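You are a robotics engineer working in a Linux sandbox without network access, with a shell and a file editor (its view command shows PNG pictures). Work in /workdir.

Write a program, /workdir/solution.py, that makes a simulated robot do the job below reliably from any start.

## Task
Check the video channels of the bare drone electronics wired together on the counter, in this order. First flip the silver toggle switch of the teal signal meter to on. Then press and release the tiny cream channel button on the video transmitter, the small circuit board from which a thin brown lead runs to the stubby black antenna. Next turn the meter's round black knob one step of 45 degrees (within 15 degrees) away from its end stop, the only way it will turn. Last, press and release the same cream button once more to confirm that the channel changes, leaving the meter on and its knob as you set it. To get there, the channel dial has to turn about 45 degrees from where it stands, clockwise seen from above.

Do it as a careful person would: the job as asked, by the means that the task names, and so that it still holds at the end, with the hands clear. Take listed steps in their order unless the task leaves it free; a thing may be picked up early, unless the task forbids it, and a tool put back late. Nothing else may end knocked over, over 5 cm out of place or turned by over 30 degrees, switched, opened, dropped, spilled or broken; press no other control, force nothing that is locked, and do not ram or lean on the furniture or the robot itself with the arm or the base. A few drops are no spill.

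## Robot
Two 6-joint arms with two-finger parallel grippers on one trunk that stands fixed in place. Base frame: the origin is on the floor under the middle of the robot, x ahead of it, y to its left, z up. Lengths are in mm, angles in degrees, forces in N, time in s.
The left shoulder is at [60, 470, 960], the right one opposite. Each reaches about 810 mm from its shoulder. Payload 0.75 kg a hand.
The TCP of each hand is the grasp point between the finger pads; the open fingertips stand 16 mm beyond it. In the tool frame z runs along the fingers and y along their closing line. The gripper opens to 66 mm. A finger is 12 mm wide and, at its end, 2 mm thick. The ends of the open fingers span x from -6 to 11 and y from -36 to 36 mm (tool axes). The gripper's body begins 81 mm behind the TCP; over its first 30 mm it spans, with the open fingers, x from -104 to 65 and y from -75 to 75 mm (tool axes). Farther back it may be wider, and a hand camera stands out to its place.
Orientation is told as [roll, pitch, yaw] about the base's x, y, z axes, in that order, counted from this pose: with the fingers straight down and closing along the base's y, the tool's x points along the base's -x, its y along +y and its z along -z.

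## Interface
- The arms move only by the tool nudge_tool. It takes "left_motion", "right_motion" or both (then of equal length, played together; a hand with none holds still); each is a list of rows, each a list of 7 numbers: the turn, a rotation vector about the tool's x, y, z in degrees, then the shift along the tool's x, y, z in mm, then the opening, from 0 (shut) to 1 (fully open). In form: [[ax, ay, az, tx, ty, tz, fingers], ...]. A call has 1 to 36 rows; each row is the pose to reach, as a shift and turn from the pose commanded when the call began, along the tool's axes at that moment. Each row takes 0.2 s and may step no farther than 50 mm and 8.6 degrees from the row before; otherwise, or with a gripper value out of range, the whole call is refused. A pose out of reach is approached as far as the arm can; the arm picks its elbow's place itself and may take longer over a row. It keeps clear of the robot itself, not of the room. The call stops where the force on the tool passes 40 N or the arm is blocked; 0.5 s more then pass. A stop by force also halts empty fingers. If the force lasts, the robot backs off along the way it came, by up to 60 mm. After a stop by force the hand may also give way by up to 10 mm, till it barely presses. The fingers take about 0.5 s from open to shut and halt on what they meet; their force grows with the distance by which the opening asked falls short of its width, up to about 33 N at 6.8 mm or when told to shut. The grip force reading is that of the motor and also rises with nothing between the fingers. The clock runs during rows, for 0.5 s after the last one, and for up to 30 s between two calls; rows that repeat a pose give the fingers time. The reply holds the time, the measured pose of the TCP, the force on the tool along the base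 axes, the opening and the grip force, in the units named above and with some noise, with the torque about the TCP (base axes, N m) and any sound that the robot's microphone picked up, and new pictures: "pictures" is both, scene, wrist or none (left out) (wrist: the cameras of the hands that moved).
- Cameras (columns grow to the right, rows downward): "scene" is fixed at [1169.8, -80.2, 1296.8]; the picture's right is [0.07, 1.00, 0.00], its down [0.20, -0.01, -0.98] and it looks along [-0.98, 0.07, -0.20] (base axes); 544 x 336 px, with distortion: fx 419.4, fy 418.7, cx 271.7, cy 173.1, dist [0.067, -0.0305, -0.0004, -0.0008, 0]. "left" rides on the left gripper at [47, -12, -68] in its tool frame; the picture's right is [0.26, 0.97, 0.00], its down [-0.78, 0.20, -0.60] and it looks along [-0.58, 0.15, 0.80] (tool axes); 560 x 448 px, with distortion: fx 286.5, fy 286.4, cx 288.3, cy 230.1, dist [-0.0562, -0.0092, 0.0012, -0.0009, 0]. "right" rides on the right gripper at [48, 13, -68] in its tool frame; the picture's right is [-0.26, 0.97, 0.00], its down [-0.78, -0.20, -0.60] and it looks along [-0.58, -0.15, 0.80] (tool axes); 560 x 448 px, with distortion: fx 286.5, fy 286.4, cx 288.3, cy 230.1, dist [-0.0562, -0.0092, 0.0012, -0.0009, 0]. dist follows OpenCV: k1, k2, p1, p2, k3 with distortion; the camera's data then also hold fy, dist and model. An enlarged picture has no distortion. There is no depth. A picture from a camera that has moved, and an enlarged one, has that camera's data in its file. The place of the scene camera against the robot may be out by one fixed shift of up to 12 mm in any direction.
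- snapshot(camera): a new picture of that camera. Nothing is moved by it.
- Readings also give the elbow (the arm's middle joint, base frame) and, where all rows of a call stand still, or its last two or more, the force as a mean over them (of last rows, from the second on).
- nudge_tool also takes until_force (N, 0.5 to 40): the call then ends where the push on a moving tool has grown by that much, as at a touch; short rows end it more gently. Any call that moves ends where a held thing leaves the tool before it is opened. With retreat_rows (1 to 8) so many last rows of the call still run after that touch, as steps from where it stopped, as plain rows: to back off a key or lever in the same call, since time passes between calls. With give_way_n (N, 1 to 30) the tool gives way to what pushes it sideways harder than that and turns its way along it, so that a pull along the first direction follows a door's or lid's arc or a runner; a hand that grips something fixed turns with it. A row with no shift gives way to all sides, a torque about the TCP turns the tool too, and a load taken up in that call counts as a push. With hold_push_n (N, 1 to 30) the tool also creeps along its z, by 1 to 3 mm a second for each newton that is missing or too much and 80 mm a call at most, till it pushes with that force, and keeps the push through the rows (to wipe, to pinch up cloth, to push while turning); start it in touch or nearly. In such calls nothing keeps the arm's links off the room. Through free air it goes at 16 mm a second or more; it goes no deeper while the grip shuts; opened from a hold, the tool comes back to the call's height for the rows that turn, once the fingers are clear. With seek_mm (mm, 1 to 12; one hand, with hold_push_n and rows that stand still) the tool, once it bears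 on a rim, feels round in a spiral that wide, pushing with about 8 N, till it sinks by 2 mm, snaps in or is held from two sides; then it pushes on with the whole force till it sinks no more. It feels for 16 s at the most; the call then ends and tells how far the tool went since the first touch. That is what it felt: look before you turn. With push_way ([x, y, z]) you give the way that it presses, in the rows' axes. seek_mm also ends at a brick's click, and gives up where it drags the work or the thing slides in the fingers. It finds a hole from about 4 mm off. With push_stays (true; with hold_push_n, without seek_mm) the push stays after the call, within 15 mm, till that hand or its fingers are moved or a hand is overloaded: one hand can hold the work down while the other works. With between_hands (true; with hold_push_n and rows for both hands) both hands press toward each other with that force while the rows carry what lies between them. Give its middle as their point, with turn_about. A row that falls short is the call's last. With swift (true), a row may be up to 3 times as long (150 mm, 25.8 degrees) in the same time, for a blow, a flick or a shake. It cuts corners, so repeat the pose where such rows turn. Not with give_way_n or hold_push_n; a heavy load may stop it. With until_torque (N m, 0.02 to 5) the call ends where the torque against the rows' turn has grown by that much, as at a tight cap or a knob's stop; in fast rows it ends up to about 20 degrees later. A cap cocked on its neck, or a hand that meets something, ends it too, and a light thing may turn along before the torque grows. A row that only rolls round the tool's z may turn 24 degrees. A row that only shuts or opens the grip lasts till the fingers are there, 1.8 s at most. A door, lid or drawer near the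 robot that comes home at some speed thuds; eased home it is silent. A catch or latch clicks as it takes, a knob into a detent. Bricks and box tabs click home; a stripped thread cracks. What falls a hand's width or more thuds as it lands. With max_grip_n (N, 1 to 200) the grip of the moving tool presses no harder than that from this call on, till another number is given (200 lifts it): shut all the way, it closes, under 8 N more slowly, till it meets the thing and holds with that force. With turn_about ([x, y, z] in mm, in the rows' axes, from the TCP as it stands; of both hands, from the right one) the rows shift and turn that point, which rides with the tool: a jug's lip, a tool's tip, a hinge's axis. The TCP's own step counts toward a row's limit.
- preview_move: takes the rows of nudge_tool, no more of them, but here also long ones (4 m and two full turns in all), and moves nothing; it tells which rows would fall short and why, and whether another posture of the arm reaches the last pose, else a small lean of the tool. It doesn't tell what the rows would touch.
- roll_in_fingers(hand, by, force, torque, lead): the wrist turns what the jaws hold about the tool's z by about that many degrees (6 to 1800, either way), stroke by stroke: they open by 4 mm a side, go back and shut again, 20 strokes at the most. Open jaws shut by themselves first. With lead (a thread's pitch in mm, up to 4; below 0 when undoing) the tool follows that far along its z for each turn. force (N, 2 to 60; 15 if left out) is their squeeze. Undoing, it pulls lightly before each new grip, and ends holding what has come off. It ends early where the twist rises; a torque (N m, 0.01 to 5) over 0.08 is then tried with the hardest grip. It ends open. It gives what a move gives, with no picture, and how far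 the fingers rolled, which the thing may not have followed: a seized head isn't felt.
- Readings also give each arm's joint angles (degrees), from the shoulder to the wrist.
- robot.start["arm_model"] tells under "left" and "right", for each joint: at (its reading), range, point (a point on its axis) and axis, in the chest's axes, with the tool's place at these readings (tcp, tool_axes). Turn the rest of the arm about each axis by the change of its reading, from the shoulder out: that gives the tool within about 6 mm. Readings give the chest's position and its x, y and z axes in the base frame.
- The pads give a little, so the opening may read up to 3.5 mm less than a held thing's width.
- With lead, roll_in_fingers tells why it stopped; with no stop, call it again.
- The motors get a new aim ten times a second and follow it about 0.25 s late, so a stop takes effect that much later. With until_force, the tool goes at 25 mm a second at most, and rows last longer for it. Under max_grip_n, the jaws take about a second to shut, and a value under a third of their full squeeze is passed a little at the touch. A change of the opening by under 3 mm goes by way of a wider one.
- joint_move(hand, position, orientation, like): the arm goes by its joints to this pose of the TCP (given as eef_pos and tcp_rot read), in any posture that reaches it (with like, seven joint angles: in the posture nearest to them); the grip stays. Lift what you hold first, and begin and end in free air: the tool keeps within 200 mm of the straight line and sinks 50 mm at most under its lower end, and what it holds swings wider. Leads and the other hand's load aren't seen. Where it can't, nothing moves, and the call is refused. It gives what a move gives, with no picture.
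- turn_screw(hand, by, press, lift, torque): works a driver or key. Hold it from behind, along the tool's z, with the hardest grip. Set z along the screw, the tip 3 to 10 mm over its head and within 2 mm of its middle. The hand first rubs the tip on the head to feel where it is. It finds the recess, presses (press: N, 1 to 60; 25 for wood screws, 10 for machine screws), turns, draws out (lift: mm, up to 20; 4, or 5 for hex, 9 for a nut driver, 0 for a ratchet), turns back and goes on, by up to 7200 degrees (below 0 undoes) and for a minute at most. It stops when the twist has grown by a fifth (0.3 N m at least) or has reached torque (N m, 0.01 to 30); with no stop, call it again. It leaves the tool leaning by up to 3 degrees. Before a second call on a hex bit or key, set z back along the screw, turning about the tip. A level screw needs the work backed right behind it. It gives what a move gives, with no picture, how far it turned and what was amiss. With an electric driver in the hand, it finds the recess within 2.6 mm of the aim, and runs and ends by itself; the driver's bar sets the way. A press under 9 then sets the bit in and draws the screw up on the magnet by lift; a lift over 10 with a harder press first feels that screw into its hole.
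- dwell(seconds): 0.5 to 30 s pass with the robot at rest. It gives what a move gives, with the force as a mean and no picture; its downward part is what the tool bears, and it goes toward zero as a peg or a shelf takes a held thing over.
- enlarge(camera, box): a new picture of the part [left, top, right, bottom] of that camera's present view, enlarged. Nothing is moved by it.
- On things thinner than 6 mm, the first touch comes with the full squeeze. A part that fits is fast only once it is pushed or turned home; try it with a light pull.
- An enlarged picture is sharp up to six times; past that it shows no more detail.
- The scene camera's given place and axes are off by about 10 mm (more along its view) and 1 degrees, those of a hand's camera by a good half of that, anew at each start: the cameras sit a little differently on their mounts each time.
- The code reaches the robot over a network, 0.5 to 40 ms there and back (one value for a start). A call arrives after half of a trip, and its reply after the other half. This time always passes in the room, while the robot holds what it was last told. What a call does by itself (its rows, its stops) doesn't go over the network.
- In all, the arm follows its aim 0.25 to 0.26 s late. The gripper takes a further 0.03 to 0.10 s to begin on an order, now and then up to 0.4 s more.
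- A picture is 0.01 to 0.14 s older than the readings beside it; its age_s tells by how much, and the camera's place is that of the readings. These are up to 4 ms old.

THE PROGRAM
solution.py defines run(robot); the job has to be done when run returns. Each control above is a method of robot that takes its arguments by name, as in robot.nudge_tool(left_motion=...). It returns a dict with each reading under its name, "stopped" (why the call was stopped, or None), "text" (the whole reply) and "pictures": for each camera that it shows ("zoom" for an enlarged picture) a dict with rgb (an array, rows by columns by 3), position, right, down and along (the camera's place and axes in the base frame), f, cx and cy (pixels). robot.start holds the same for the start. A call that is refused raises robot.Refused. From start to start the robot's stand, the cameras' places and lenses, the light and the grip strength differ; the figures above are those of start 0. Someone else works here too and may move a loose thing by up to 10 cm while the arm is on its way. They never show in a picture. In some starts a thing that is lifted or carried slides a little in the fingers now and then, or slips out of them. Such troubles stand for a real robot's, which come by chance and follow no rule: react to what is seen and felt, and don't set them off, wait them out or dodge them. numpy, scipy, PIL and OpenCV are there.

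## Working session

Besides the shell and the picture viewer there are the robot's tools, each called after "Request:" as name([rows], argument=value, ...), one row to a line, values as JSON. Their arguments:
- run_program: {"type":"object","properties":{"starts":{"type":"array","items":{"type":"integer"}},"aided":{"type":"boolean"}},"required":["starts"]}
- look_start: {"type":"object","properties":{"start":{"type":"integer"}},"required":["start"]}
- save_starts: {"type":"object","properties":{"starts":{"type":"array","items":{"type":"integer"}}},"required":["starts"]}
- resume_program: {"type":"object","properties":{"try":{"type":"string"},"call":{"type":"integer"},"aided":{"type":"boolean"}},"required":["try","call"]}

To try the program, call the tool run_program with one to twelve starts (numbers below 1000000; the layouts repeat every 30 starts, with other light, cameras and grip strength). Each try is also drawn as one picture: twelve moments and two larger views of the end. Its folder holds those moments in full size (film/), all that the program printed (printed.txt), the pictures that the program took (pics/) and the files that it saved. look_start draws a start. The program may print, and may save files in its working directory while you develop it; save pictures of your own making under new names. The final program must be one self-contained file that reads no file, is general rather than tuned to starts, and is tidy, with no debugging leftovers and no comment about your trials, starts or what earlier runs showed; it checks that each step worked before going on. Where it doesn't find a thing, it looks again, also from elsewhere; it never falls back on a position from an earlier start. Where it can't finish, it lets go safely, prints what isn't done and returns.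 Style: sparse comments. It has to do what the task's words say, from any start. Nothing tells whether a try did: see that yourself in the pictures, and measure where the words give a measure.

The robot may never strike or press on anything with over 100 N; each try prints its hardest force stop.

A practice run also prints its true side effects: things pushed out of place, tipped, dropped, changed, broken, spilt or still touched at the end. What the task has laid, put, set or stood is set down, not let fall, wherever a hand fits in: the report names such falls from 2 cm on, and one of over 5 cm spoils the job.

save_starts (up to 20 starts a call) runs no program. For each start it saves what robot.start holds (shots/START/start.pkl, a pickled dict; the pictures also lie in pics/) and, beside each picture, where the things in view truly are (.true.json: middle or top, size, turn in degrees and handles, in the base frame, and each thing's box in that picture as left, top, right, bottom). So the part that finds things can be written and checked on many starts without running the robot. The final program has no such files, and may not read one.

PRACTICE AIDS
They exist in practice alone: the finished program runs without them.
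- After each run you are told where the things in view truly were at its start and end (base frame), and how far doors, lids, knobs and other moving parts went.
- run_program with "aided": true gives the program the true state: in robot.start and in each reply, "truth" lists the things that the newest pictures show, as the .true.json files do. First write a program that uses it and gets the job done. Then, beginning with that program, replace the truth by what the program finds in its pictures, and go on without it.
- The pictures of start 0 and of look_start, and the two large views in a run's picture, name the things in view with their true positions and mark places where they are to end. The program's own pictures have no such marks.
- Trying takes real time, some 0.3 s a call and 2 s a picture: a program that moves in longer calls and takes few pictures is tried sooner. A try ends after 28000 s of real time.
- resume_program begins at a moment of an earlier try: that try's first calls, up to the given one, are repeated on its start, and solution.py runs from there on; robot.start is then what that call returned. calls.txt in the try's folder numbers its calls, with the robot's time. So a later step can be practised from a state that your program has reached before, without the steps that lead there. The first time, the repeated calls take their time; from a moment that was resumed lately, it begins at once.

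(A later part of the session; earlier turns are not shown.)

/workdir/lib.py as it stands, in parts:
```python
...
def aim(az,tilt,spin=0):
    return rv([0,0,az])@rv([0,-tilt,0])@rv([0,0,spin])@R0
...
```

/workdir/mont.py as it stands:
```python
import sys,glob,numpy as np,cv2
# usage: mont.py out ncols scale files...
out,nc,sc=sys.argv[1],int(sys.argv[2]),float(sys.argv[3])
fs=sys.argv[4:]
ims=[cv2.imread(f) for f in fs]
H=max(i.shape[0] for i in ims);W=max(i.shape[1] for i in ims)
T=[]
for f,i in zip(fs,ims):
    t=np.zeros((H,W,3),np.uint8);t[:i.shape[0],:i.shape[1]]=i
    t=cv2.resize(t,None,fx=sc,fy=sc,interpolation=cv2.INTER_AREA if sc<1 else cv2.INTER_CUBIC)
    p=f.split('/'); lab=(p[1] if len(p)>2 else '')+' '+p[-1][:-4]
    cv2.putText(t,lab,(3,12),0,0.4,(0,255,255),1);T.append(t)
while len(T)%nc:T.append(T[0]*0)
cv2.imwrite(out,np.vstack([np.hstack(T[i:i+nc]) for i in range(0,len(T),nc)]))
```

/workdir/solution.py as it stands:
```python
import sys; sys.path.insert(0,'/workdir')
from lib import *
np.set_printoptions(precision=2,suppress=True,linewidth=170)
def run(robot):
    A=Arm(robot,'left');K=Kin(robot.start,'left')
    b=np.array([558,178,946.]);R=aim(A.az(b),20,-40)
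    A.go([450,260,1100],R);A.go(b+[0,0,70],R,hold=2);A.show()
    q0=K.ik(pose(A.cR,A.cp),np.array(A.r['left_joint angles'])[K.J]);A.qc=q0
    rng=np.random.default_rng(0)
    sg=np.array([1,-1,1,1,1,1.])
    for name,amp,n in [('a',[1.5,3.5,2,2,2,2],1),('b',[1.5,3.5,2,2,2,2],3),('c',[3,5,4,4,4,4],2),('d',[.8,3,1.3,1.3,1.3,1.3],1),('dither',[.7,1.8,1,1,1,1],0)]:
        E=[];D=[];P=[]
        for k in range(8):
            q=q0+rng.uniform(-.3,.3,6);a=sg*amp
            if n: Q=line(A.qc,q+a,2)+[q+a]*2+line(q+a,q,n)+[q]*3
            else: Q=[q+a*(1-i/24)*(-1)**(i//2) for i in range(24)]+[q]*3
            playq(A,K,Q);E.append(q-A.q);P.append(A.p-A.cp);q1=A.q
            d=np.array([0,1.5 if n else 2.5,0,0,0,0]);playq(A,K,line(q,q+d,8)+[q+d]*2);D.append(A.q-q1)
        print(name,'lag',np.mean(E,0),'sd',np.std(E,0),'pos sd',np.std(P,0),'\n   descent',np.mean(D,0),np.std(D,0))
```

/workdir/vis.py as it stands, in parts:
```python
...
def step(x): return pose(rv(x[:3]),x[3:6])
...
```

View /workdir/pics/a.png

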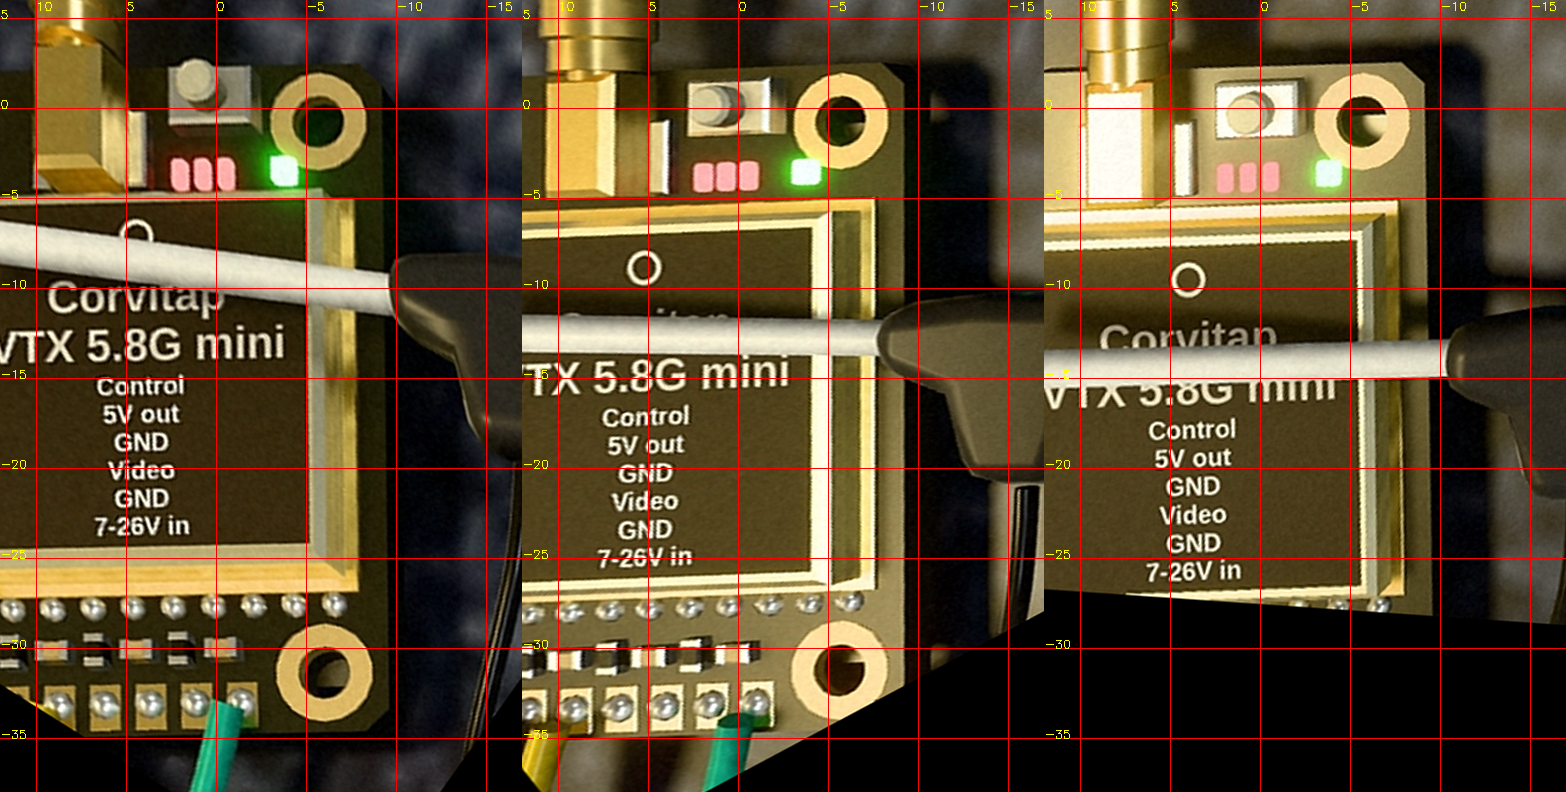

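```bash
cd /workdir; cat > p1_geom.py <<'E'
"""Switches the meter on, presses the channel button, turns the knob one step and presses again.

Lengths are in mm, angles in degrees, and poses are 4 x 4 matrices.
"""
from collections import namedtuple

import cv2
import numpy as np
from numpy.linalg import inv, norm
from scipy.ndimage import map_coordinates
from scipy.optimize import least_squares
from scipy.spatial.transform import Rotation

# The fingers end in a blade that runs along the tool's x.
TIP = np.array([2.5, 0.0, 16.0])
BLADE_HALF, BLADE_THICK = 5.0, 1.7
FULL_OPENING = 66.0
FINGERS_DOWN = np.diag([-1.0, 1.0, -1.0])
# Per joint: how far its aim must lead to keep it sliding, and the wiggle that frees it.
FRICTION = np.array([0.1, 0.9, 0.3, 0.2, 0.15, 0.2])
WIGGLE = np.array([0.35, 1.45, 0.75, 0.6, 0.6, 0.6])

Mark = namedtuple("Mark", "kind x y z half_x half_y")

# The meter's frame: the middle of its face, with x from OFF to ON.
METER_SIZE = (120.0, 100.0, 34.0)
SWITCH = np.array([-23.0, 28.0, 0.0])
KNOB = np.array([-24.0, -18.0, 0.0])
KNOB_RADIUS, KNOB_TOP = 13.0, 22.0
METER_MARKS = (
    [Mark("disc", x, y, 0.3, 2, 2) for x in (-55, 55) for y in (-45, 45)]
    + [Mark("corner", 24.6 + 15 * i, 38.4 * j, 0.3, 4 * i, 4 * j) for i in (-1, 1) for j in (-1, 1)]
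    + [Mark("text", x, y, 0, 1.15, half) for x, y, half in (
        (-37.5, 28.3, 3.1), (-9.0, 28.3, 2.2), (-24.3, 2.0, 2), (-7.3, -8.0, 2),
        (-7.3, -28.4, 2), (-24.3, -38.5, 2), (-44.4, -18.2, 7.4))]
    + [Mark("text", 47.8, -0.3, 0, 1.8, 26.4)])

# The transmitter's frame: the top of its button, with x toward the antenna.
RING_NEAR = Mark("ring", -0.6, -5.65, -1.7, 2.6, 2.6)
RING_FAR = Mark("ring", -30.6, -5.65, -1.7, 2.6, 2.6)
POWER_LAMP = Mark("lamp", -3.5, -3.8, -1.4, 0.8, 0.8)
BOARD_MARKS = (
    [RING_NEAR, RING_FAR, POWER_LAMP]
    + [Mark("corner", -15.8 + 9.5 * i, 2.5 + 9.1 * j, 0.7, 1.5 * i, 1.5 * j) for i in (-1, 1) for j in (-1, 1)])


class Failed(Exception):
    """A step that cannot be finished."""


class Lost(Exception):
    """The thing is no longer where it was last seen, or the hand did not get there."""


def pose(rotation=np.eye(3), position=(0, 0, 0)):
    out = np.eye(4)
    out[:3, :3], out[:3, 3] = rotation, position
    return out


def turn(*vector):
    return Rotation.from_rotvec(vector, degrees=True).as_matrix()


def turn_vector(rotation):
    return Rotation.from_matrix(rotation).as_rotvec(degrees=True)


def offset(six):
    return pose(turn(*six[:3]), six[3:])


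def raised(frame, height):
    return pose(position=(0, 0, height)) @ frame


def apply(frame, points):
    return np.asarray(points, float) @ frame[:3, :3].T + frame[:3, 3]


def heading(vector):
    return np.degrees(np.arctan2(vector[1], vector[0]))


def wrap(angle):
    return (angle + 180) % 360 - 180


def levelled(frame):
    return pose(turn(0, 0, heading(frame[:3, 0])), frame[:3, 3])


def blur(image, sigma):
    return cv2.GaussianBlur(image.astype(np.float32), (0, 0), sigma)


def grid(half_x, half_y, per_mm):
    i, j = int(half_x * per_mm), int(half_y * per_mm)
    return np.mgrid[-i:i + 1, -j:j + 1] / per_mm


def given_camera(picture):
    axes = np.column_stack([picture["right"], picture["down"], picture["along"]])
    return pose(Rotation.from_matrix(axes).as_matrix(), picture["position"])


class View:
    """A picture with the pose of its camera."""

    def __init__(self, picture, camera):
        self.rgb = np.ascontiguousarray(picture["rgb"], np.float32)
        self.size = np.array(self.rgb.shape[1::-1])
        self.camera = camera
        self.focal = np.array([picture["f"], picture.get("fy", picture["f"])])
        self.centre = np.array([picture["cx"], picture["cy"]]) - 0.5
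        self.dist = np.array(picture.get("dist", np.zeros(5)), float)

    def project(self, points, frame=np.eye(4)):
        local = apply(inv(self.camera) @ frame, points)
        x, y = (local[..., k] / np.maximum(local[..., 2], 1) for k in (0, 1))
        k1, k2, p1, p2, k3 = self.dist
        r = np.minimum(x * x + y * y, 2.5)
        gain = 1 + r * (k1 + r * (k2 + r * k3))
        bent = [x * gain + 2 * p1 * x * y + p2 * (r + 2 * x * x), y * gain + 2 * p2 * x * y + p1 * (r + 2 * y * y)]
        return self.centre + self.focal * np.stack(bent, -1)

    def rays(self, pixels):
        bent = (np.reshape(pixels, (-1, 1, 2)) - self.centre) / self.focal
        straight = cv2.undistortPoints(bent, np.eye(3), self.dist).reshape(-1, 2)
        return np.column_stack([straight, np.ones(len(straight))]) @ self.camera[:3, :3].T

    def at_height(self, pixel, z):
        ray = self.rays(pixel)[0]
        return self.camera[:3, 3] + ray * (z - self.camera[2, 3]) / min(ray[2], -1e-3)

    def shows(self, pixels):
        return ((pixels > 3) & (pixels < self.size - 4)).all(-1)

    def flatten(self, frame, x, y, z=0.0):
        """The picture as it lies on a plane of the frame."""
        pixels = self.project(np.stack([x, y, np.full_like(x, z)], -1), frame)
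        return cv2.remap(self.rgb, pixels.astype(np.float32), None, cv2.INTER_LINEAR)


def finger_outline(opening, camera_y):
    """Points on the fingers' silhouette, and its direction there, in the tool frame."""
    points, directions = [], []
    for side in (-1, 1):
        mirror = np.array([1, side, 1])
        outer = TIP + (BLADE_HALF, opening / 2 + BLADE_THICK, 0)
        inner = TIP + (-BLADE_HALF, opening / 2 - 0.08, 0)
        edges = [(outer, (0.2, 0.45, -1), np.linspace(3, 30, 20))]
        if side * camera_y < opening / 2 - 3:
            edges += [(inner, (-0.358, 0.1, -1), np.linspace(2, 40, 20)), (inner, (1, 0, 0), np.linspace(2.5, 7.5, 5))]
        for start, direction, steps in edges:
            points += list((start + np.outer(steps, direction)) * mirror)
            directions += [direction * mirror] * len(steps)
    return np.array(points), np.array(directions)


def rough_mount(view, opening):
    """The camera's place in the tool frame, from the two dark fingertips."""
    grey = view.rgb.mean(2)
    count, labels, stats, _ = cv2.connectedComponentsWithStats(np.uint8(grey < 0.4 * np.percentile(grey, 70)))
    tips = {}
    for label in 1 + np.argsort(-stats[1:, cv2.CC_STAT_AREA])[:2]:
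        rays = view.rays(np.argwhere(labels == label)[:, ::-1])
        rays = rays[rays[:, 2] > 0.3]
        if len(rays):
            rays /= rays[:, 2:]
            side = np.sign(rays[:, 1].mean())
            tips[side] = rays[np.argmax(rays[:, 0] - 0.3 * side * rays[:, 1])]
    if len(tips) < 2:
        return view.camera[:3, 3]
    depth = (opening + BLADE_THICK) / max(tips[1][1] - tips[-1][1], 0.1)
    return TIP + (BLADE_HALF, 0, 0) - depth * (tips[1] + tips[-1]) / 2


def nearest_edges(view, points, directions, search):
    pixels = view.project(points)
    normals = (view.project(points + 0.1 * directions) - pixels)[:, ::-1] * (1, -1)
    normals /= norm(normals, axis=1, keepdims=True)
    lines = pixels[:, None] + np.arange(-search, search, 0.1)[:, None] * normals[:, None]
    grey = blur(view.rgb.mean(2), 0.8)
    ahead, behind = (map_coordinates(grey, (lines + side * normals[:, None]).T[::-1], mode="nearest").T
                     for side in (1, -1))
    contrast = abs(ahead - behind)
    clear = (contrast.max(1) > 20) & view.shows(pixels)
    return points[clear], lines[np.arange(len(lines)), contrast.argmax(1)][clear], normals[clear]


def fit_mount(shots, nominal):
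    """The camera's true pose in the tool frame, from (opening, picture) pairs, the widest first."""
    start = pose(nominal[:3, :3], rough_mount(View(shots[0][1], nominal), shots[0][0]))
    views = [View(picture, start) for _, picture in shots]
    six = np.zeros(6)

    def misfit(six):
        for view in views:
            view.camera = start @ offset(six)
        gaps = [((view.project(points) - found) * normals).sum(1) for view, (points, found, normals) in zip(views, edges)]
        return np.concatenate(gaps + [0.3 * six[:3]])

    for search in (12, 8, 4, 3):
        mount = start @ offset(six)
        edges = [nearest_edges(View(picture, mount), *finger_outline(opening, mount[1, 3]), search)
                 for opening, picture in shots]
        if sum(len(points) for points, _, _ in edges) < 90:
            return None
        fit = least_squares(misfit, six, loss="soft_l1", f_scale=0.3)
        six = fit.x
    print('mount', (start @ offset(six))[:3, 3], turn_vector((start @ offset(six))[:3, :3] @ nominal[:3, :3].T), np.percentile(abs(fit.fun), 75), len(fit.fun))  #D
    return start @ offset(six) if np.percentile(abs(fit.fun), 75) < 0.7 else None


def greenness(rgb):
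    return rgb[..., 1] - np.maximum(rgb[..., 0], rgb[..., 2])


def match_mark(view, frame, mark, search, per_mm):
    """How well the mark fits at each shift from its expected place."""
    margin = 8 / per_mm
    half_x, half_y = abs(mark.half_x) + margin, abs(mark.half_y) + margin
    x, y = grid(half_x, half_y, per_mm)
    u, v = x / mark.half_x, y / mark.half_y
    radius = np.hypot(u, v)
    shape = {"disc": radius < 1, "lamp": radius < 1, "ring": (radius < 1) & (radius > 0.5),
             "text": (abs(u) < 1) & (abs(v) < 1), "corner": np.maximum(np.sign(u), np.sign(v))}[mark.kind]
    x, y = grid(half_x + search, half_y + search, per_mm)
    rgb = view.flatten(frame, x + mark.x, y + mark.y, mark.z)
    image = {"lamp": greenness(rgb), "corner": rgb[..., 1]}.get(mark.kind, rgb[..., 0])
    return cv2.matchTemplate(blur(image, 1.6), blur(shape, 2.0), cv2.TM_CCOEFF_NORMED)


def find_mark(view, frame, mark, search, per_mm):
    """The mark's shift from its expected place, or None."""
    if not view.shows(view.project(mark[1:4], frame)):
        return None
    score = match_mark(view, frame, mark, search, per_mm)
    i, j = np.unravel_index(score.argmax(), score.shape)
    if score[i, j] < 0.6 or not (0 < i < score.shape[0] - 1 and 0 < j < score.shape[1] - 1):
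        return None
    between = [(a - c) / (2 * (a - 2 * b + c) - 1e-9) for a, b, c in (score[i - 1:i + 2, j], score[i, j - 1:j + 2])]
    return np.append((np.add((i, j), between) - (np.array(score.shape) - 1) / 2) / per_mm, 0)


def fit_marks(view, frame, marks, search, per_mm):
    """The frame moved so that its marks lie on the picture, and the marks that agree with it."""
    agreeing = []
    for span in (search, max(search / 3, 10 / per_mm), 6 / per_mm):
        found = {mark: find_mark(view, frame, mark, span, per_mm) for mark in marks}
        seen = [mark for mark in marks if found[mark] is not None]
        if len(seen) < 3:
            return frame, []
        shifts = np.array([found[mark] for mark in seen])
        alike = norm(shifts[:, None] - shifts, axis=2) < max(6 / per_mm, span / 3)
        seen = [mark for mark, keep in zip(seen, alike[alike.sum(1).argmax()]) if keep]
        points = np.array([mark[1:4] for mark in seen])
        pixels = view.project(points + [found[mark] for mark in seen], frame)
        scale = per_mm * norm(view.camera[:3, 3] - frame[:3, 3]) / view.focal[0]

        def misfit(six):
            gaps = scale * (view.project(points, frame @ offset(six)) - pixels)
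            return np.concatenate([gaps.ravel(), 0.2 * six[:3], 0.03 * six[3:]])

        fit = least_squares(misfit, np.zeros(6), loss="soft_l1", f_scale=0.8)
        frame = frame @ offset(fit.x)
        agreeing = [mark for mark, gap in zip(seen, fit.fun[:-6].reshape(-1, 2)) if norm(gap) < 2.5]
    fit_marks.last = (seen, pixels, fit.fun[:-6].reshape(-1, 2))  #D
    return frame, agreeing


E
cat > p2_arm.py <<'E'
class Arm:
    """One arm. `pose` is its reading and `aim` the pose where it would rest without friction."""

    def __init__(self, robot, side):
        self.robot, self.side = robot, side
        model = robot.start["arm_model"][side]
        chest = pose(np.transpose(robot.start["chest axes"]), robot.start["chest position"])
        self.used = [k for k, axis in enumerate(model["axis"]) if norm(axis) > 0.5]
        self.rest_joints = np.array(model["at"])[self.used]
        self.points = apply(chest, model["point"])[self.used]
        self.axes = [axis / norm(axis) for axis in np.array(model["axis"])[self.used] @ chest[:3, :3].T]
        self.shoulder = self.points[1]
        self.read(robot.start)
        self.rest = self.aim = self.pose
        self.wrist = apply(inv(self.rest), self.points[4])
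        self.reach = 0.96 * (norm(self.points[2] - self.shoulder) + norm(self.points[4] - self.points[2]))
        self.opening = FULL_OPENING
        self.mount = inv(self.pose) @ given_camera(robot.start["pictures"][side])
        self.lens = robot.start["pictures"][side]
        self.calibrated = False

    def read(self, reply):
        rotation = Rotation.from_euler("xyz", reply[self.side + "_tcp_rot"], degrees=True).as_matrix()
        self.pose = pose(rotation @ FINGERS_DOWN, reply[self.side + "_eef_pos"])
        self.joints = np.array(reply[self.side + "_joint angles"])[self.used]
        self.width = reply[self.side + "_width"]
        self.clicked = "click" in reply["text"].lower()
        self.reply = reply  #D
        extra = [l for l in reply['text'].split('\n') if not l.startswith(('left_', 'right_', 'chest', 'clock', 'left joints', 'right joints'))]  #D
        if extra: print('   !!', reply['clock'], extra)  #D

    def forward(self, joints):
        """The tool's pose at these joint angles, and its Jacobian (turn, then shift)."""
        frame, axes, points = np.eye(4), [], []
        for axis, point, angle in zip(self.axes, self.points, joints - self.rest_joints):
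            axes.append(frame[:3, :3] @ axis)
            points.append(apply(frame, point))
            rotation = turn(*axis * angle)
            frame = frame @ pose(rotation, point - rotation @ point)
        frame = frame @ self.rest
        return frame, np.hstack([axes, np.radians(np.cross(axes, frame[:3, 3] - points))]).T

    def solve(self, goal, joints):
        for _ in range(40):
            frame, jacobian = self.forward(joints)
            error = np.append(turn_vector(goal[:3, :3] @ frame[:3, :3].T), goal[:3, 3] - frame[:3, 3])
            if abs(error).max() < 1e-3:
                break
            change = np.linalg.solve(jacobian.T @ jacobian + 1e-4 * np.eye(6), jacobian.T @ error)
            joints = joints + change * min(1, 10 / abs(change).max())
        return joints

    def bearing(self, point):
        return heading(point[:3] - self.shoulder)

    def reaching(self, point, yaw, held=TIP, lean=0.0, toward=None):
        """The tool pose that puts `held` at the point, leaning no more than the reach asks for."""
        toward = self.bearing(point) if toward is None else toward
        for angle in np.arange(lean, 75):
            rotation = turn(0, 0, toward) @ turn(0, -angle, 0) @ turn(0, 0, yaw - toward) @ FINGERS_DOWN
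            goal = pose(rotation, point - rotation @ held)
            if norm(apply(goal, self.wrist) - self.shoulder) < self.reach:
                return goal
        raise Lost("it is out of reach")

    def play(self, path, **options):
        for first in range(0, len(path), 36):
            part = path[first:first + 36]
            steps = [inv(self.aim) @ frame for frame in part]
            rows = [[*turn_vector(step[:3, :3]), *step[:3, 3], self.opening / FULL_OPENING] for step in steps]
            reply = self.robot.nudge_tool(**{self.side + "_motion": np.round(rows, 4).tolist()}, **options)
            self.read(reply)
            self.aim = self.pose if reply["stopped"] else part[-1]
            if reply["stopped"]:
                raise Lost(f"the arm was stopped ({reply['stopped']})")

    def play_joints(self, path, **options):
        self.play([self.forward(joints)[0] for joints in path], **options)

    def posture(self, frame):
        """Position, lean and yaw of a tool pose; blending these never winds the wrist past its stops."""
        lean = Rotation.align_vectors([frame[:3, 2]], [(0, 0, -1)])[0]
        bearing = self.bearing(apply(frame, self.wrist))
        yaw = bearing + wrap(heading(-lean.inv().apply(frame[:3, 0])) - bearing)
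        return np.concatenate([frame[:3, 3], lean.as_rotvec(degrees=True), [yaw]])

    def move(self, goal, step=30.0):
        start, end = self.posture(self.aim), self.posture(goal)
        change = end - start
        count = int(max(norm(change[:3]) / step, (norm(change[3:6]) + abs(change[6])) / 8)) + 1
        path = [pose(turn(*blend[3:6]) @ turn(0, 0, blend[6]) @ FINGERS_DOWN, blend[:3])
                for blend in np.linspace(start, end, count + 1)[1:]]
        self.play(path + [goal])

    def grip(self, opening, **options):
        self.opening = opening
        self.play([self.aim] * 3, **options)

    def settle(self):
        """A fading wiggle lets each joint come to rest in the middle of its friction."""
        joints = self.solve(self.aim, self.joints)
        shifts = self.forward(joints)[1][3:].T
        signs = np.array([1, -1, 1, -np.sign(shifts[3] @ shifts[0]), -1, 1])
        self.play_joints([joints + signs * WIGGLE * (1 - k / 28) * (-1) ** (k // 2) for k in range(24)] + [joints] * 3)
        self.aim = self.pose

    def place(self, goal, tolerance, step=8.0):
        for _ in range(4):
            self.move(goal, step)
            self.settle()
            print('   place', apply(self.pose, TIP) - apply(goal, TIP), turn_vector(self.pose[:3, :3] @ goal[:3, :3].T))  #D
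            if norm((apply(self.pose, TIP) - apply(goal, TIP)) * (1, 1, 0.5)) < tolerance:
                break

    def rise(self, height):
        """Takes the fingertips straight up to this height, leaning the hand if the reach asks for it."""
        tip = apply(self.aim, TIP)
        if tip[2] < height - 1:
            across = turn(0, 0, self.bearing(tip)) @ (0, -1, 0)
            for angle in range(60):
                rotation = turn(*across * angle) @ self.aim[:3, :3]
                goal = pose(rotation, (*tip[:2], height) - rotation @ TIP)
                if norm(apply(goal, self.wrist) - self.shoulder) < self.reach:
                    break
            self.move(goal, 15)

    def travel(self, goal):
        clear = apply(self.rest, TIP)[2] - 50
        self.rise(clear)
        self.move(goal)

    def park(self):
        if norm(self.aim[:3, 3] - self.rest[:3, 3]) > 20:
            self.travel(self.rest)

    def calibrate(self):
        """Finds where the camera really sits, from the fingers' outline against the bright room."""
        for yaw, lean in ((0, 80), (0, 68), (20, 80), (-20, 80)):
            if self.calibrated:
                return
            self.travel(pose(turn(0, 0, yaw) @ turn(0, -lean, 0) @ FINGERS_DOWN,
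                             self.shoulder + turn(0, 0, yaw) @ (380, 0, 300)))
            shots = []
            for opening in (FULL_OPENING / 4, FULL_OPENING):
                self.grip(opening)
                self.grip(opening)
                shots.insert(0, (self.width, self.robot.snapshot(camera=self.side)["pictures"][self.side]))
            mount = fit_mount(shots, self.mount)
            if mount is not None:
                self.mount, self.calibrated = mount, True
        if not self.calibrated:
            raise Failed(f"the {self.side} camera does not show its fingers clearly")

    def look(self, point=None, radius=None):
        """A new picture, enlarged to this radius round the point if one is given."""
        camera = self.pose @ self.mount
        if point is None:
            return View(self.robot.snapshot(camera=self.side)["pictures"][self.side], camera)
        lens = View(self.lens, camera)
        half = lens.size * np.clip(radius * lens.focal[1] / norm(point - camera[:3, 3]) / lens.size[1], 1 / 12, 0.4)
        middle = np.clip(lens.project(point), half, lens.size - half)
        box = [int(value) for value in (*(middle - half), *(middle + half))]
        return View(self.robot.enlarge(camera=self.side, box=box)["pictures"]["zoom"], camera)

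    def overlook(self, point, distance, swing=0.0):
        """Holds the camera above the point, which then shows between the open fingers."""
        eye = self.mount[:3, 3]
        sight = TIP + (12, 0, 0) - eye
        spin = (150 - swing) * (1 if self.side == "left" else -1)
        self.opening = FULL_OPENING
        self.travel(self.reaching(point, self.bearing(point) + spin, eye + distance * sight / norm(sight), lean=15))


E
cat > exp.py <<'E'
def run(robot):
    import pickle
    np.set_printoptions(precision=2,suppress=True,linewidth=170)
    d=np.array([t for t in robot.start['truth'] if t['name']=='channel dial'][0]['pivot'])
    M=pose(position=d+[24,18,0]);B=pose(turn(0,0,-72),d+[62,216,-28])
    R,L=Arm(robot,'right'),Arm(robot,'left');OBS=[]
    def see(arm,F,marks,search,per,rad=None,c=(0,0,0)):
        v=arm.look(apply(F,c),rad) if rad else arm.look();F0=F
        F,ag=fit_marks(v,F,marks,search,per);OBS.append((marks is METER_MARKS,dict(v.__dict__,rgb=np.uint8(v.rgb)),F0,F));pickle.dump(OBS,open('obs.pkl','wb'))
        print('see',len(ag),F[:3,3],turn_vector(inv(levelled(F))[:3,:3]@F[:3,:3]),'%.1f'%heading(F[:3,0]),'tip',apply(inv(F)@arm.pose,TIP));return F
    R.calibrate()
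    R.overlook(M[:3,3],230);M=see(R,M,METER_MARKS,25,4,90)
    yaw=heading(M[:3,0])+90
    for h in (50,12):
        G=inv(levelled(M))@R.reaching(apply(levelled(M),SWITCH+(9,0,h+3)),yaw)
        if h==50:R.move(R.reaching(apply(levelled(M),SWITCH+(9,0,110)),yaw));R.opening=52
        R.place(M@G,1.5);M=see(R,M,METER_MARKS,12,4)
    R.place(M@G,1);M=see(R,M,METER_MARKS,4,4)
    for w in (36,30,26,22,18): R.grip(w);print(w,R.width,R.reply['right_grasp_force'])
    R.grip(52);M=see(R,M,METER_MARKS,6,4)
    R.rise(1030);R.overlook(M[:3,3],230);M=see(R,M,METER_MARKS,15,4,90)
    R.park()
    L.calibrate()
    L.overlook(B[:3,3],260);L.look();L.look(B[:3,3],100)
    L.overlook(B[:3,3],200);B=see(L,B,BOARD_MARKS,18,10,30,(-15,2,0))
    yaw=heading(B[:3,0])
    L.move(L.reaching(apply(B,(2.5,0,100)),yaw));B=see(L,B,BOARD_MARKS,15,10,30,(-15,2,0))
    for h in (50,20):
        L.opening=1
        G=inv(levelled(B))@L.reaching(apply(levelled(B),(2.5,0,h)),yaw)
        L.place(B@G,1);B=see(L,B,BOARD_MARKS,6,10,22,(-15,2,0))
E
cat p1_geom.py p2_arm.py exp.py > solution.py
```

```text
(no output)
```

Request:
run_program(starts=[1], aided=true)

```text
start 1: the program crashed; ended at 157 s after 66 calls; force stops 1, the hardest at 40 N; side effects: meter is still touched; picture: runs/010_start1/film.png
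truly, at the start (base frame, mm): meter power switch middle [443.0, 8.0, 987.0], turned to -18.0 degrees (shut -18.0, open 18.0); channel dial middle [446.0, -38.0, 985.0], turned to -0.0 degrees (shut 0.0, open 180.0); third drone motor bell middle [400.0, 358.0, 950.0], turned to -0.0 degrees (shut 0.0, open 360.0); black battery lead middle [462.0, 456.0, 949.0]; battery pack middle [461.0, 505.0, 949.0], turned -87.0 degrees; red battery lead middle [468.0, 456.0, 949.0]; balance plug middle [459.0, 435.0, 942.0], turned -134.0 degrees; motor leads middle [432.0, 354.0, 946.0]; battery plug middle [468.0, 427.0, 943.0], turned 78.0 degrees; drone power socket middle [469.0, 421.0, 943.0], turned 78.0 degrees; black power lead middle [465.0, 386.0, 942.0]; fourth drone motor bell middle [411.0, 308.0, 947.0], turned to 0.2 degrees (shut 0.0, open 360.0); motor leads middle [436.0, 331.0, 945.0]; red power lead middle [477.0, 387.0, 942.0]; speed controller board middle [474.0, 357.0, 946.0], turned -86.0 degrees; flight stack case lid middle [546.0, 425.0, 974.0], turned to -0.0 degrees (shut 0.0, open 170.0)
truly, at the end (base frame, mm): meter power switch middle [436.0, 22.0, 987.0], turned to -17.8 degrees (shut -18.0, open 18.0); channel button middle [508.0, 178.0, 945.0], slid to -0.0 (shut 0.0, open 0.0); channel dial middle [437.0, -24.0, 985.0], turned to 18.7 degrees (shut 0.0, open 180.0); receiver aerial middle [487.0, 187.0, 946.0], turned -75.0 degrees; antenna lead plug middle [518.0, 169.0, 945.0], turned 109.0 degrees; aerial lead middle [484.0, 202.0, 944.0]; antenna lead middle [527.0, 149.0, 945.0]; video transmitter board middle [505.0, 194.0, 943.0], turned 108.0 degrees; antenna socket middle [538.0, 126.0, 947.0], turned -75.0 degrees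; radio receiver middle [485.0, 224.0, 942.0], turned -88.0 degrees; stubby antenna middle [549.0, 104.0, 947.0], turned -75.0 degrees; transmitter control wire middle [497.0, 238.0, 944.0]; transmitter video wire middle [503.0, 239.0, 945.0]; transmitter power wire middle [502.0, 240.0, 943.0]; receiver wires middle [485.0, 251.0, 944.0]; flight controller board middle [491.0, 280.0, 944.0], turned -84.0 degrees
truly, parts that move: meter power switch turns from -18 (shut) to 18 (open) degrees: -18 at the start, -18 to -16.8 on the way, -17.8 at the end; channel dial turns from 0 (shut) to 180 (open) degrees: -0 at the start, -0 to 18.7 on the way, 18.7 at the end; third drone motor bell turns from 0 (shut) to 360 (open) degrees: -0 at the start, -0 to -0 on the way, -0 at the end; fourth drone motor bell turns from 0 (shut) to 360 (open) degrees: 0.2 at the start, 0.2 to 0.2 on the way, 0.2 at the end; flight stack case lid turns from 0 (shut) to 170 (open) degrees: -0 at the start, -0 to -0 on the way, -0 at the end; first drone motor bell turns from 0 (shut) to 360 (open) degrees: -0 at the start, -0 to -0 on the way, -0 at the end; second drone motor bell turns from 0 (shut) to 360 (open) degrees: 0 at the start, 0 to 0 on the way, 0 at the end; channel button slides from 0 (shut) to 0 (open) mm: -0 at the start, -0 to -0 on the way, -0 at the end
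 974.94] [ 0.41  1.78 -0.01] -0.4 tip [-17.58  24.71  54.22]
   place [ 0.55  2.46 -1.77] [ 0.36 -0.07  0.15]
   place [-1.25 -0.24 -3.73] [-0.25  0.38 -0.38]
   place [ 0.78 -0.68  2.21] [-0.14 -0.18  0.12]
   place [0.29 1.01 1.23] [ 0.26 -0.17 -0.18]
see 7 [468.23 -18.2  973.77] [ 0.89  1.42 -0.01] -0.7 tip [-14.78  29.94  17.21]
   place [-0.2   0.07 -3.13] [-0.01  0.2   0.18]
   place [-0.67 -0.87  3.77] [-0.11  0.11  0.04]
   place [ 0.28  0.16 -1.61] [-0.   -0.08  0.07]
see 8 [468.66 -18.62 973.99] [ 1.13  1.42 -0.01] -0.7 tip [-14.08  28.62  13.04]
36 36.0 0.1
30 30.0 0.7
26 26.0 0.6
22 22.3 0.6
18 18.3 0.5
see 7 [471.69 -17.32 973.41] [ 1.27  1.24 -0.01] -3.3 tip [-19.33  27.63  13.41]
see 12 [467.75 -16.67 972.18] [ 1.8   1.66 -0.03] -2.6 tip [-30.6  -13.02 125.56]
mount [ 43.88 -12.61 -71.4 ] [-1.24  0.13 -0.45] 0.20415832104882614 153
see 0 [504.9  177.16 944.57] [ 0.    0.12 -0.  ] -68.6 tip [ -1.3    4.23 108.54]
see 0 [506.18 170.5  941.68] [ 63.33  38.12 -25.07] -37.0 tip [-71.32  67.37  24.24]
   !! 142.2 ['left hand out of reach, approached as far as the arm can: row 10 (row 10: the arm is stretched; short by 8.0 mm and 6.0 degrees)']
   place [-18.93  40.12   6.  ] [-37.88   1.14   7.97]
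   !! 150.1 ['left hand out of reach, approached as far as the arm can: row 4 (row 4: the arm is stretched; short by 3.0 mm and 2.0 degrees)']
   place [-27.72  40.73  19.24] [-26.1   -5.75   5.69]
   !! 157.5 ['stops so far: 1, the hardest at 40 N', 'stopped in row 4 (left hand): the force on the tool passed its limit at 40 N (the readings are from after the stop); the commanded pose is now the measured one']
Traceback (most recent call last):
  File "solution.py", line 476, in run
    L.place(B@G,1);B=see(L,B,BOARD_MARKS,6,10,22,(-15,2,0))
    ~~~~~~~^^^^^^^
  File "solution.py", line 381, in place
    self.move(goal, step)
    ~~~~~~~~~^^^^^^^^^^^^
  File "solution.py", line 365, in move
    self.play(path + [goal])
    ~~~~~~~~~^^^^^^^^^^^^^^^
  File "solution.py", line 347, in play
    raise Lost(f"the arm was stopped ({reply['stopped']})")
<run_path>.Lost: the arm was stopped (stopped in row 4 (left hand): the force on the tool passed its limit at 40 N (the readings are from after the stop); the commanded pose is now the measured one)
```

```bash
cd /workdir; d=runs/010_start1; head -12 $d/printed.txt; fs=($(ls $d/pics/*.png | grep -v 000_)); echo ${#fs[@]}; python3 mont.py pics/a.png 3 0.9 ${fs[2]} ${fs[5]} ${fs[6]} ${fs[@]:11:3}
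```

```text
mount [ 44.51   4.11 -66.19] [-0.47  0.04  0.06] 0.19976849215122805 167
see 12 [464.41 -17.33 972.45] [ 1.87  1.52 -0.02] -0.2 tip [-28.89 -17.84 132.51]
   place [  1.52   0.81 -14.87] [-1.52  0.41 -0.18]
   place [-0.21 -1.18 -4.2 ] [-0.42  0.46  0.13]
   place [0.73 0.63 4.93] [ 0.42 -0.42 -0.07]
   place [-0.37 -1.89  3.17] [-0.09 -0.08  0.09]
see 5 [467.32 -17.35 974.94] [ 0.41  1.78 -0.01] -0.4 tip [-17.58  24.71  54.22]
   place [ 0.55  2.46 -1.77] [ 0.36 -0.07  0.15]
   place [-1.25 -0.24 -3.73] [-0.25  0.38 -0.38]
   place [ 0.78 -0.68  2.21] [-0.14 -0.18  0.12]
   place [0.29 1.01 1.23] [ 0.26 -0.17 -0.18]
see 7 [468.23 -18.2  973.77] [ 0.89  1.42 -0.01] -0.7 tip [-14.78  29.94  17.21]
14
```

View /workdir/pics/a.png

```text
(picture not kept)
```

```bash
cd /workdir; cp exp.py exp_a.py; cat > exp.py <<'E'
def run(robot):
    np.set_printoptions(precision=2,suppress=True,linewidth=170)
    A=Arm(robot,'left');rng=np.random.default_rng(0)
    G=A.reaching(np.array([520,190,1010.]),-72);A.move(raised(G,30));A.move(G)
    q0=A.solve(A.aim,A.joints);sg=np.array([1,-1,1,1,-1,1])
    J=A.forward(q0)[1][3:].T;sg[3]=-np.sign(J[3]@J[0])
    base=np.array([.5,2,1,.9,.9,.9])
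    for name,amp,per,end in [('slow',1,2,.1),('fast',1,1,.1),('fast1.4',1.4,1,.1),('fast2',2,1,.1),('fast1.2e',1.2,1,.35)]:
        P=[]
        for k in range(8):
            q=A.solve(pose(position=rng.uniform(-3,3,3))@G,q0)
            A.play_joints([q+sg*base*amp*(1-(1-end)*i/31)*(-1)**(i//per) for i in range(32)]+[q]*3)
            P.append(apply(A.pose,TIP)-apply(A.aim,TIP))
        print(name,np.mean(P,0),np.std(P,0))
E
cat p1_geom.py p2_arm.py exp.py | sed 's/\*\*options)$/**options)/; s/np.round(rows, 4).tolist()}, \*\*options/np.round(rows, 4).tolist()}, **options/' > solution.py
```

```text
(no output)
```

Request:
run_program(starts=[1,5])

```text
start 1: the program crashed; ended at 185 s after 27 calls; force stops 0; side effects: none; picture: runs/011_start1/film.png
truly, at the start (base frame, mm): meter power switch middle [443.0, 8.0, 987.0], turned to -18.0 degrees (shut -18.0, open 18.0); channel dial middle [446.0, -38.0, 985.0], turned to -0.0 degrees (shut 0.0, open 180.0); third drone motor bell middle [400.0, 358.0, 950.0], turned to -0.0 degrees (shut 0.0, open 360.0); black battery lead middle [462.0, 456.0, 949.0]; battery pack middle [461.0, 505.0, 949.0], turned -87.0 degrees; red battery lead middle [468.0, 456.0, 949.0]; balance plug middle [459.0, 435.0, 942.0], turned -134.0 degrees; motor leads middle [432.0, 354.0, 946.0]; battery plug middle [468.0, 427.0, 943.0], turned 78.0 degrees; drone power socket middle [469.0, 421.0, 943.0], turned 78.0 degrees; black power lead middle [465.0, 386.0, 942.0]; fourth drone motor bell middle [411.0, 308.0, 947.0], turned to 0.2 degrees (shut 0.0, open 360.0); motor leads middle [436.0, 331.0, 945.0]; red power lead middle [477.0, 387.0, 942.0]; speed controller board middle [474.0, 357.0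, 946.0], turned -86.0 degrees; flight stack case lid middle [546.0, 425.0, 974.0], turned to -0.0 degrees (shut 0.0, open 170.0)
truly, at the end (base frame, mm): meter power switch middle [443.0, 8.0, 987.0], turned to -18.0 degrees (shut -18.0, open 18.0); channel dial middle [446.0, -38.0, 985.0], turned to -0.0 degrees (shut 0.0, open 180.0); antenna lead plug middle [518.0, 169.0, 945.0], turned 109.0 degrees; video transmitter board middle [505.0, 194.0, 943.0], turned 108.0 degrees; receiver aerial middle [487.0, 187.0, 946.0], turned -75.0 degrees; transmitter video wire middle [503.0, 239.0, 945.0]; radio receiver middle [485.0, 224.0, 942.0], turned -88.0 degrees; transmitter control wire middle [497.0, 238.0, 944.0]; transmitter power wire middle [502.0, 240.0, 943.0]; antenna socket middle [538.0, 126.0, 947.0], turned -75.0 degrees; stubby antenna middle [549.0, 104.0, 947.0], turned -75.0 degrees; flight controller board middle [491.0, 280.0, 944.0], turned -84.0 degrees; ribbon cable middle [480.0, 310.0, 944.0]; second drone motor bell middle [543.0, 318.0, 947.0], turned to 0.0 degrees (shut 0.0, open 360.0); drone camera middle [513.0, 329.0, 946.0], turned -80.0 degrees; motor leads middle [517.0, 338.0, 942.0]
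truly, parts that move: meter power switch turns from -18 (shut) to 18 (open) degrees: -18 at the start, -18 to -18 on the way, -18 at the end; channel dial turns from 0 (shut) to 180 (open) degrees: -0 at the start, -0 to -0 on the way, -0 at the end; third drone motor bell turns from 0 (shut) to 360 (open) degrees: -0 at the start, -0 to -0 on the way, -0 at the end; fourth drone motor bell turns from 0 (shut) to 360 (open) degrees: 0.2 at the start, 0.2 to 0.2 on the way, 0.2 at the end; flight stack case lid turns from 0 (shut) to 170 (open) degrees: -0 at the start, -0 to -0 on the way, -0 at the end; second drone motor bell turns from 0 (shut) to 360 (open) degrees: 0 at the start, 0 to 0 on the way, 0 at the end
slow [ 1.6   0.2  -9.48] [0.47 0.49 2.27]
fast [ 1.3   0.51 -7.94] [0.45 0.42 2.82]
fast1.4 [ 0.88  0.5  -9.59] [0.6  0.43 2.4 ]
Traceback (most recent call last):
  File "solution.py", line 457, in run
    A.play_joints([q+sg*base*amp*(1-(1-end)*i/31)*(-1)**(i//per) for i in range(32)]+[q]*3)
    ~~~~~~~~~~~~~^^^^^^^^^^^^^^^^^^^^^^^^^^^^^^^^^^^^^^^^^^^^^^^^^^^^^^^^^^^^^^^^^^^^^^^^^^
  File "solution.py", line 350, in play_joints
    self.play([self.forward(joints)[0] for joints in path], **options)
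    ~~~~~~~~~^^^^^^^^^^^^^^^^^^^^^^^^^^^^^^^^^^^^^^^^^^^^^^^^^^^^^^^^^
  File "solution.py", line 343, in play
    reply = self.robot.nudge_tool(**{self.side + "_motion": np.round(rows, 4).tolist()}, **options)
Refused: row 2 steps farther than a row can; nothing moved

start 5: the program crashed; ended at 186 s after 27 calls; force stops 0; side effects: none; picture: runs/011_start5/film.png
truly, at the start (base frame, mm): channel dial middle [396.0, -38.0, 985.0], turned to -0.0 degrees (shut 0.0, open 180.0); black battery lead middle [412.0, 456.0, 949.0]; battery pack middle [411.0, 505.0, 949.0], turned -87.0 degrees; red battery lead middle [418.0, 456.0, 949.0]; balance lead middle [414.0, 457.0, 946.0]; third drone motor bell middle [350.0, 358.0, 950.0], turned to -0.0 degrees (shut 0.0, open 360.0); balance plug middle [409.0, 435.0, 942.0], turned -134.0 degrees; third drone motor middle [356.0, 361.0, 947.0], turned 35.0 degrees; battery plug middle [418.0, 427.0, 943.0], turned 78.0 degrees; drone power socket middle [419.0, 421.0, 943.0], turned 78.0 degrees; black power lead middle [415.0, 386.0, 942.0]; red power lead middle [427.0, 387.0, 942.0]; motor leads middle [386.0, 331.0, 945.0]; fourth drone motor middle [363.0, 317.0, 947.0], turned 9.0 degrees; flight stack case lid middle [496.0, 425.0, 974.0], turned to -0.0 degrees (shut 0.0, open 170.0); fourth drone motor bell middle [361.0, 308.0, 947.0], turned to 0.2 degrees (shut 0.0, open 360.0)
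truly, at the end (base frame, mm): channel dial middle [396.0, -38.0, 985.0], turned to -0.0 degrees (shut 0.0, open 180.0); video transmitter board middle [455.0, 194.0, 943.0], turned 108.0 degrees; receiver aerial middle [437.0, 187.0, 946.0], turned -75.0 degrees; stubby antenna middle [499.0, 104.0, 947.0], turned -75.0 degrees; flight controller board middle [441.0, 280.0, 944.0], turned -84.0 degrees; drone camera middle [463.0, 329.0, 946.0], turned -80.0 degrees; first drone motor bell middle [494.0, 366.0, 947.0], turned to -0.0 degrees (shut 0.0, open 360.0); first drone motor middle [491.0, 365.0, 942.0], turned -165.0 degrees; speed controller board middle [424.0, 357.0, 946.0], turned -86.0 degrees; motor leads middle [386.0, 331.0, 945.0]; fourth drone motor bell middle [361.0, 308.0, 947.0], turned to 0.2 degrees (shut 0.0, open 360.0); fourth drone motor middle [363.0, 317.0, 947.0], turned 9.0 degrees; red power lead middle [427.0, 387.0, 942.0]; black power lead middle [415.0, 386.0, 942.0]; video signal meter middle [420.0, -20.0, 992.0], turned -90.0 degrees; flight stack case lid middle [496.0, 425.0, 974.0], turned to -0.0 degrees (shut 0.0, open 170.0)
truly, parts that move: channel dial turns from 0 (shut) to 180 (open) degrees: -0 at the start, -0 to -0 on the way, -0 at the end; third drone motor bell turns from 0 (shut) to 360 (open) degrees: -0 at the start, -0 to -0 on the way, -0 at the end; flight stack case lid turns from 0 (shut) to 170 (open) degrees: -0 at the start, -0 to -0 on the way, -0 at the end; fourth drone motor bell turns from 0 (shut) to 360 (open) degrees: 0.2 at the start, 0.2 to 0.2 on the way, 0.2 at the end; first drone motor bell turns from 0 (shut) to 360 (open) degrees: -0 at the start, -0 to -0 on the way, -0 at the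 end
slow [  1.04  -0.22 -11.57] [0.33 0.48 1.55]
fast [ 0.95  0.22 -9.48] [0.3  0.27 1.53]
fast1.4 [ 0.61 -0.15 -9.05] [0.47 0.37 1.54]
Traceback (most recent call last):
  File "solution.py", line 457, in run
    A.play_joints([q+sg*base*amp*(1-(1-end)*i/31)*(-1)**(i//per) for i in range(32)]+[q]*3)
    ~~~~~~~~~~~~~^^^^^^^^^^^^^^^^^^^^^^^^^^^^^^^^^^^^^^^^^^^^^^^^^^^^^^^^^^^^^^^^^^^^^^^^^^
  File "solution.py", line 350, in play_joints
    self.play([self.forward(joints)[0] for joints in path], **options)
    ~~~~~~~~~^^^^^^^^^^^^^^^^^^^^^^^^^^^^^^^^^^^^^^^^^^^^^^^^^^^^^^^^^
  File "solution.py", line 343, in play
    reply = self.robot.nudge_tool(**{self.side + "_motion": np.round(rows, 4).tolist()}, **options)
Refused: row 2 steps farther than a row can; nothing moved
```

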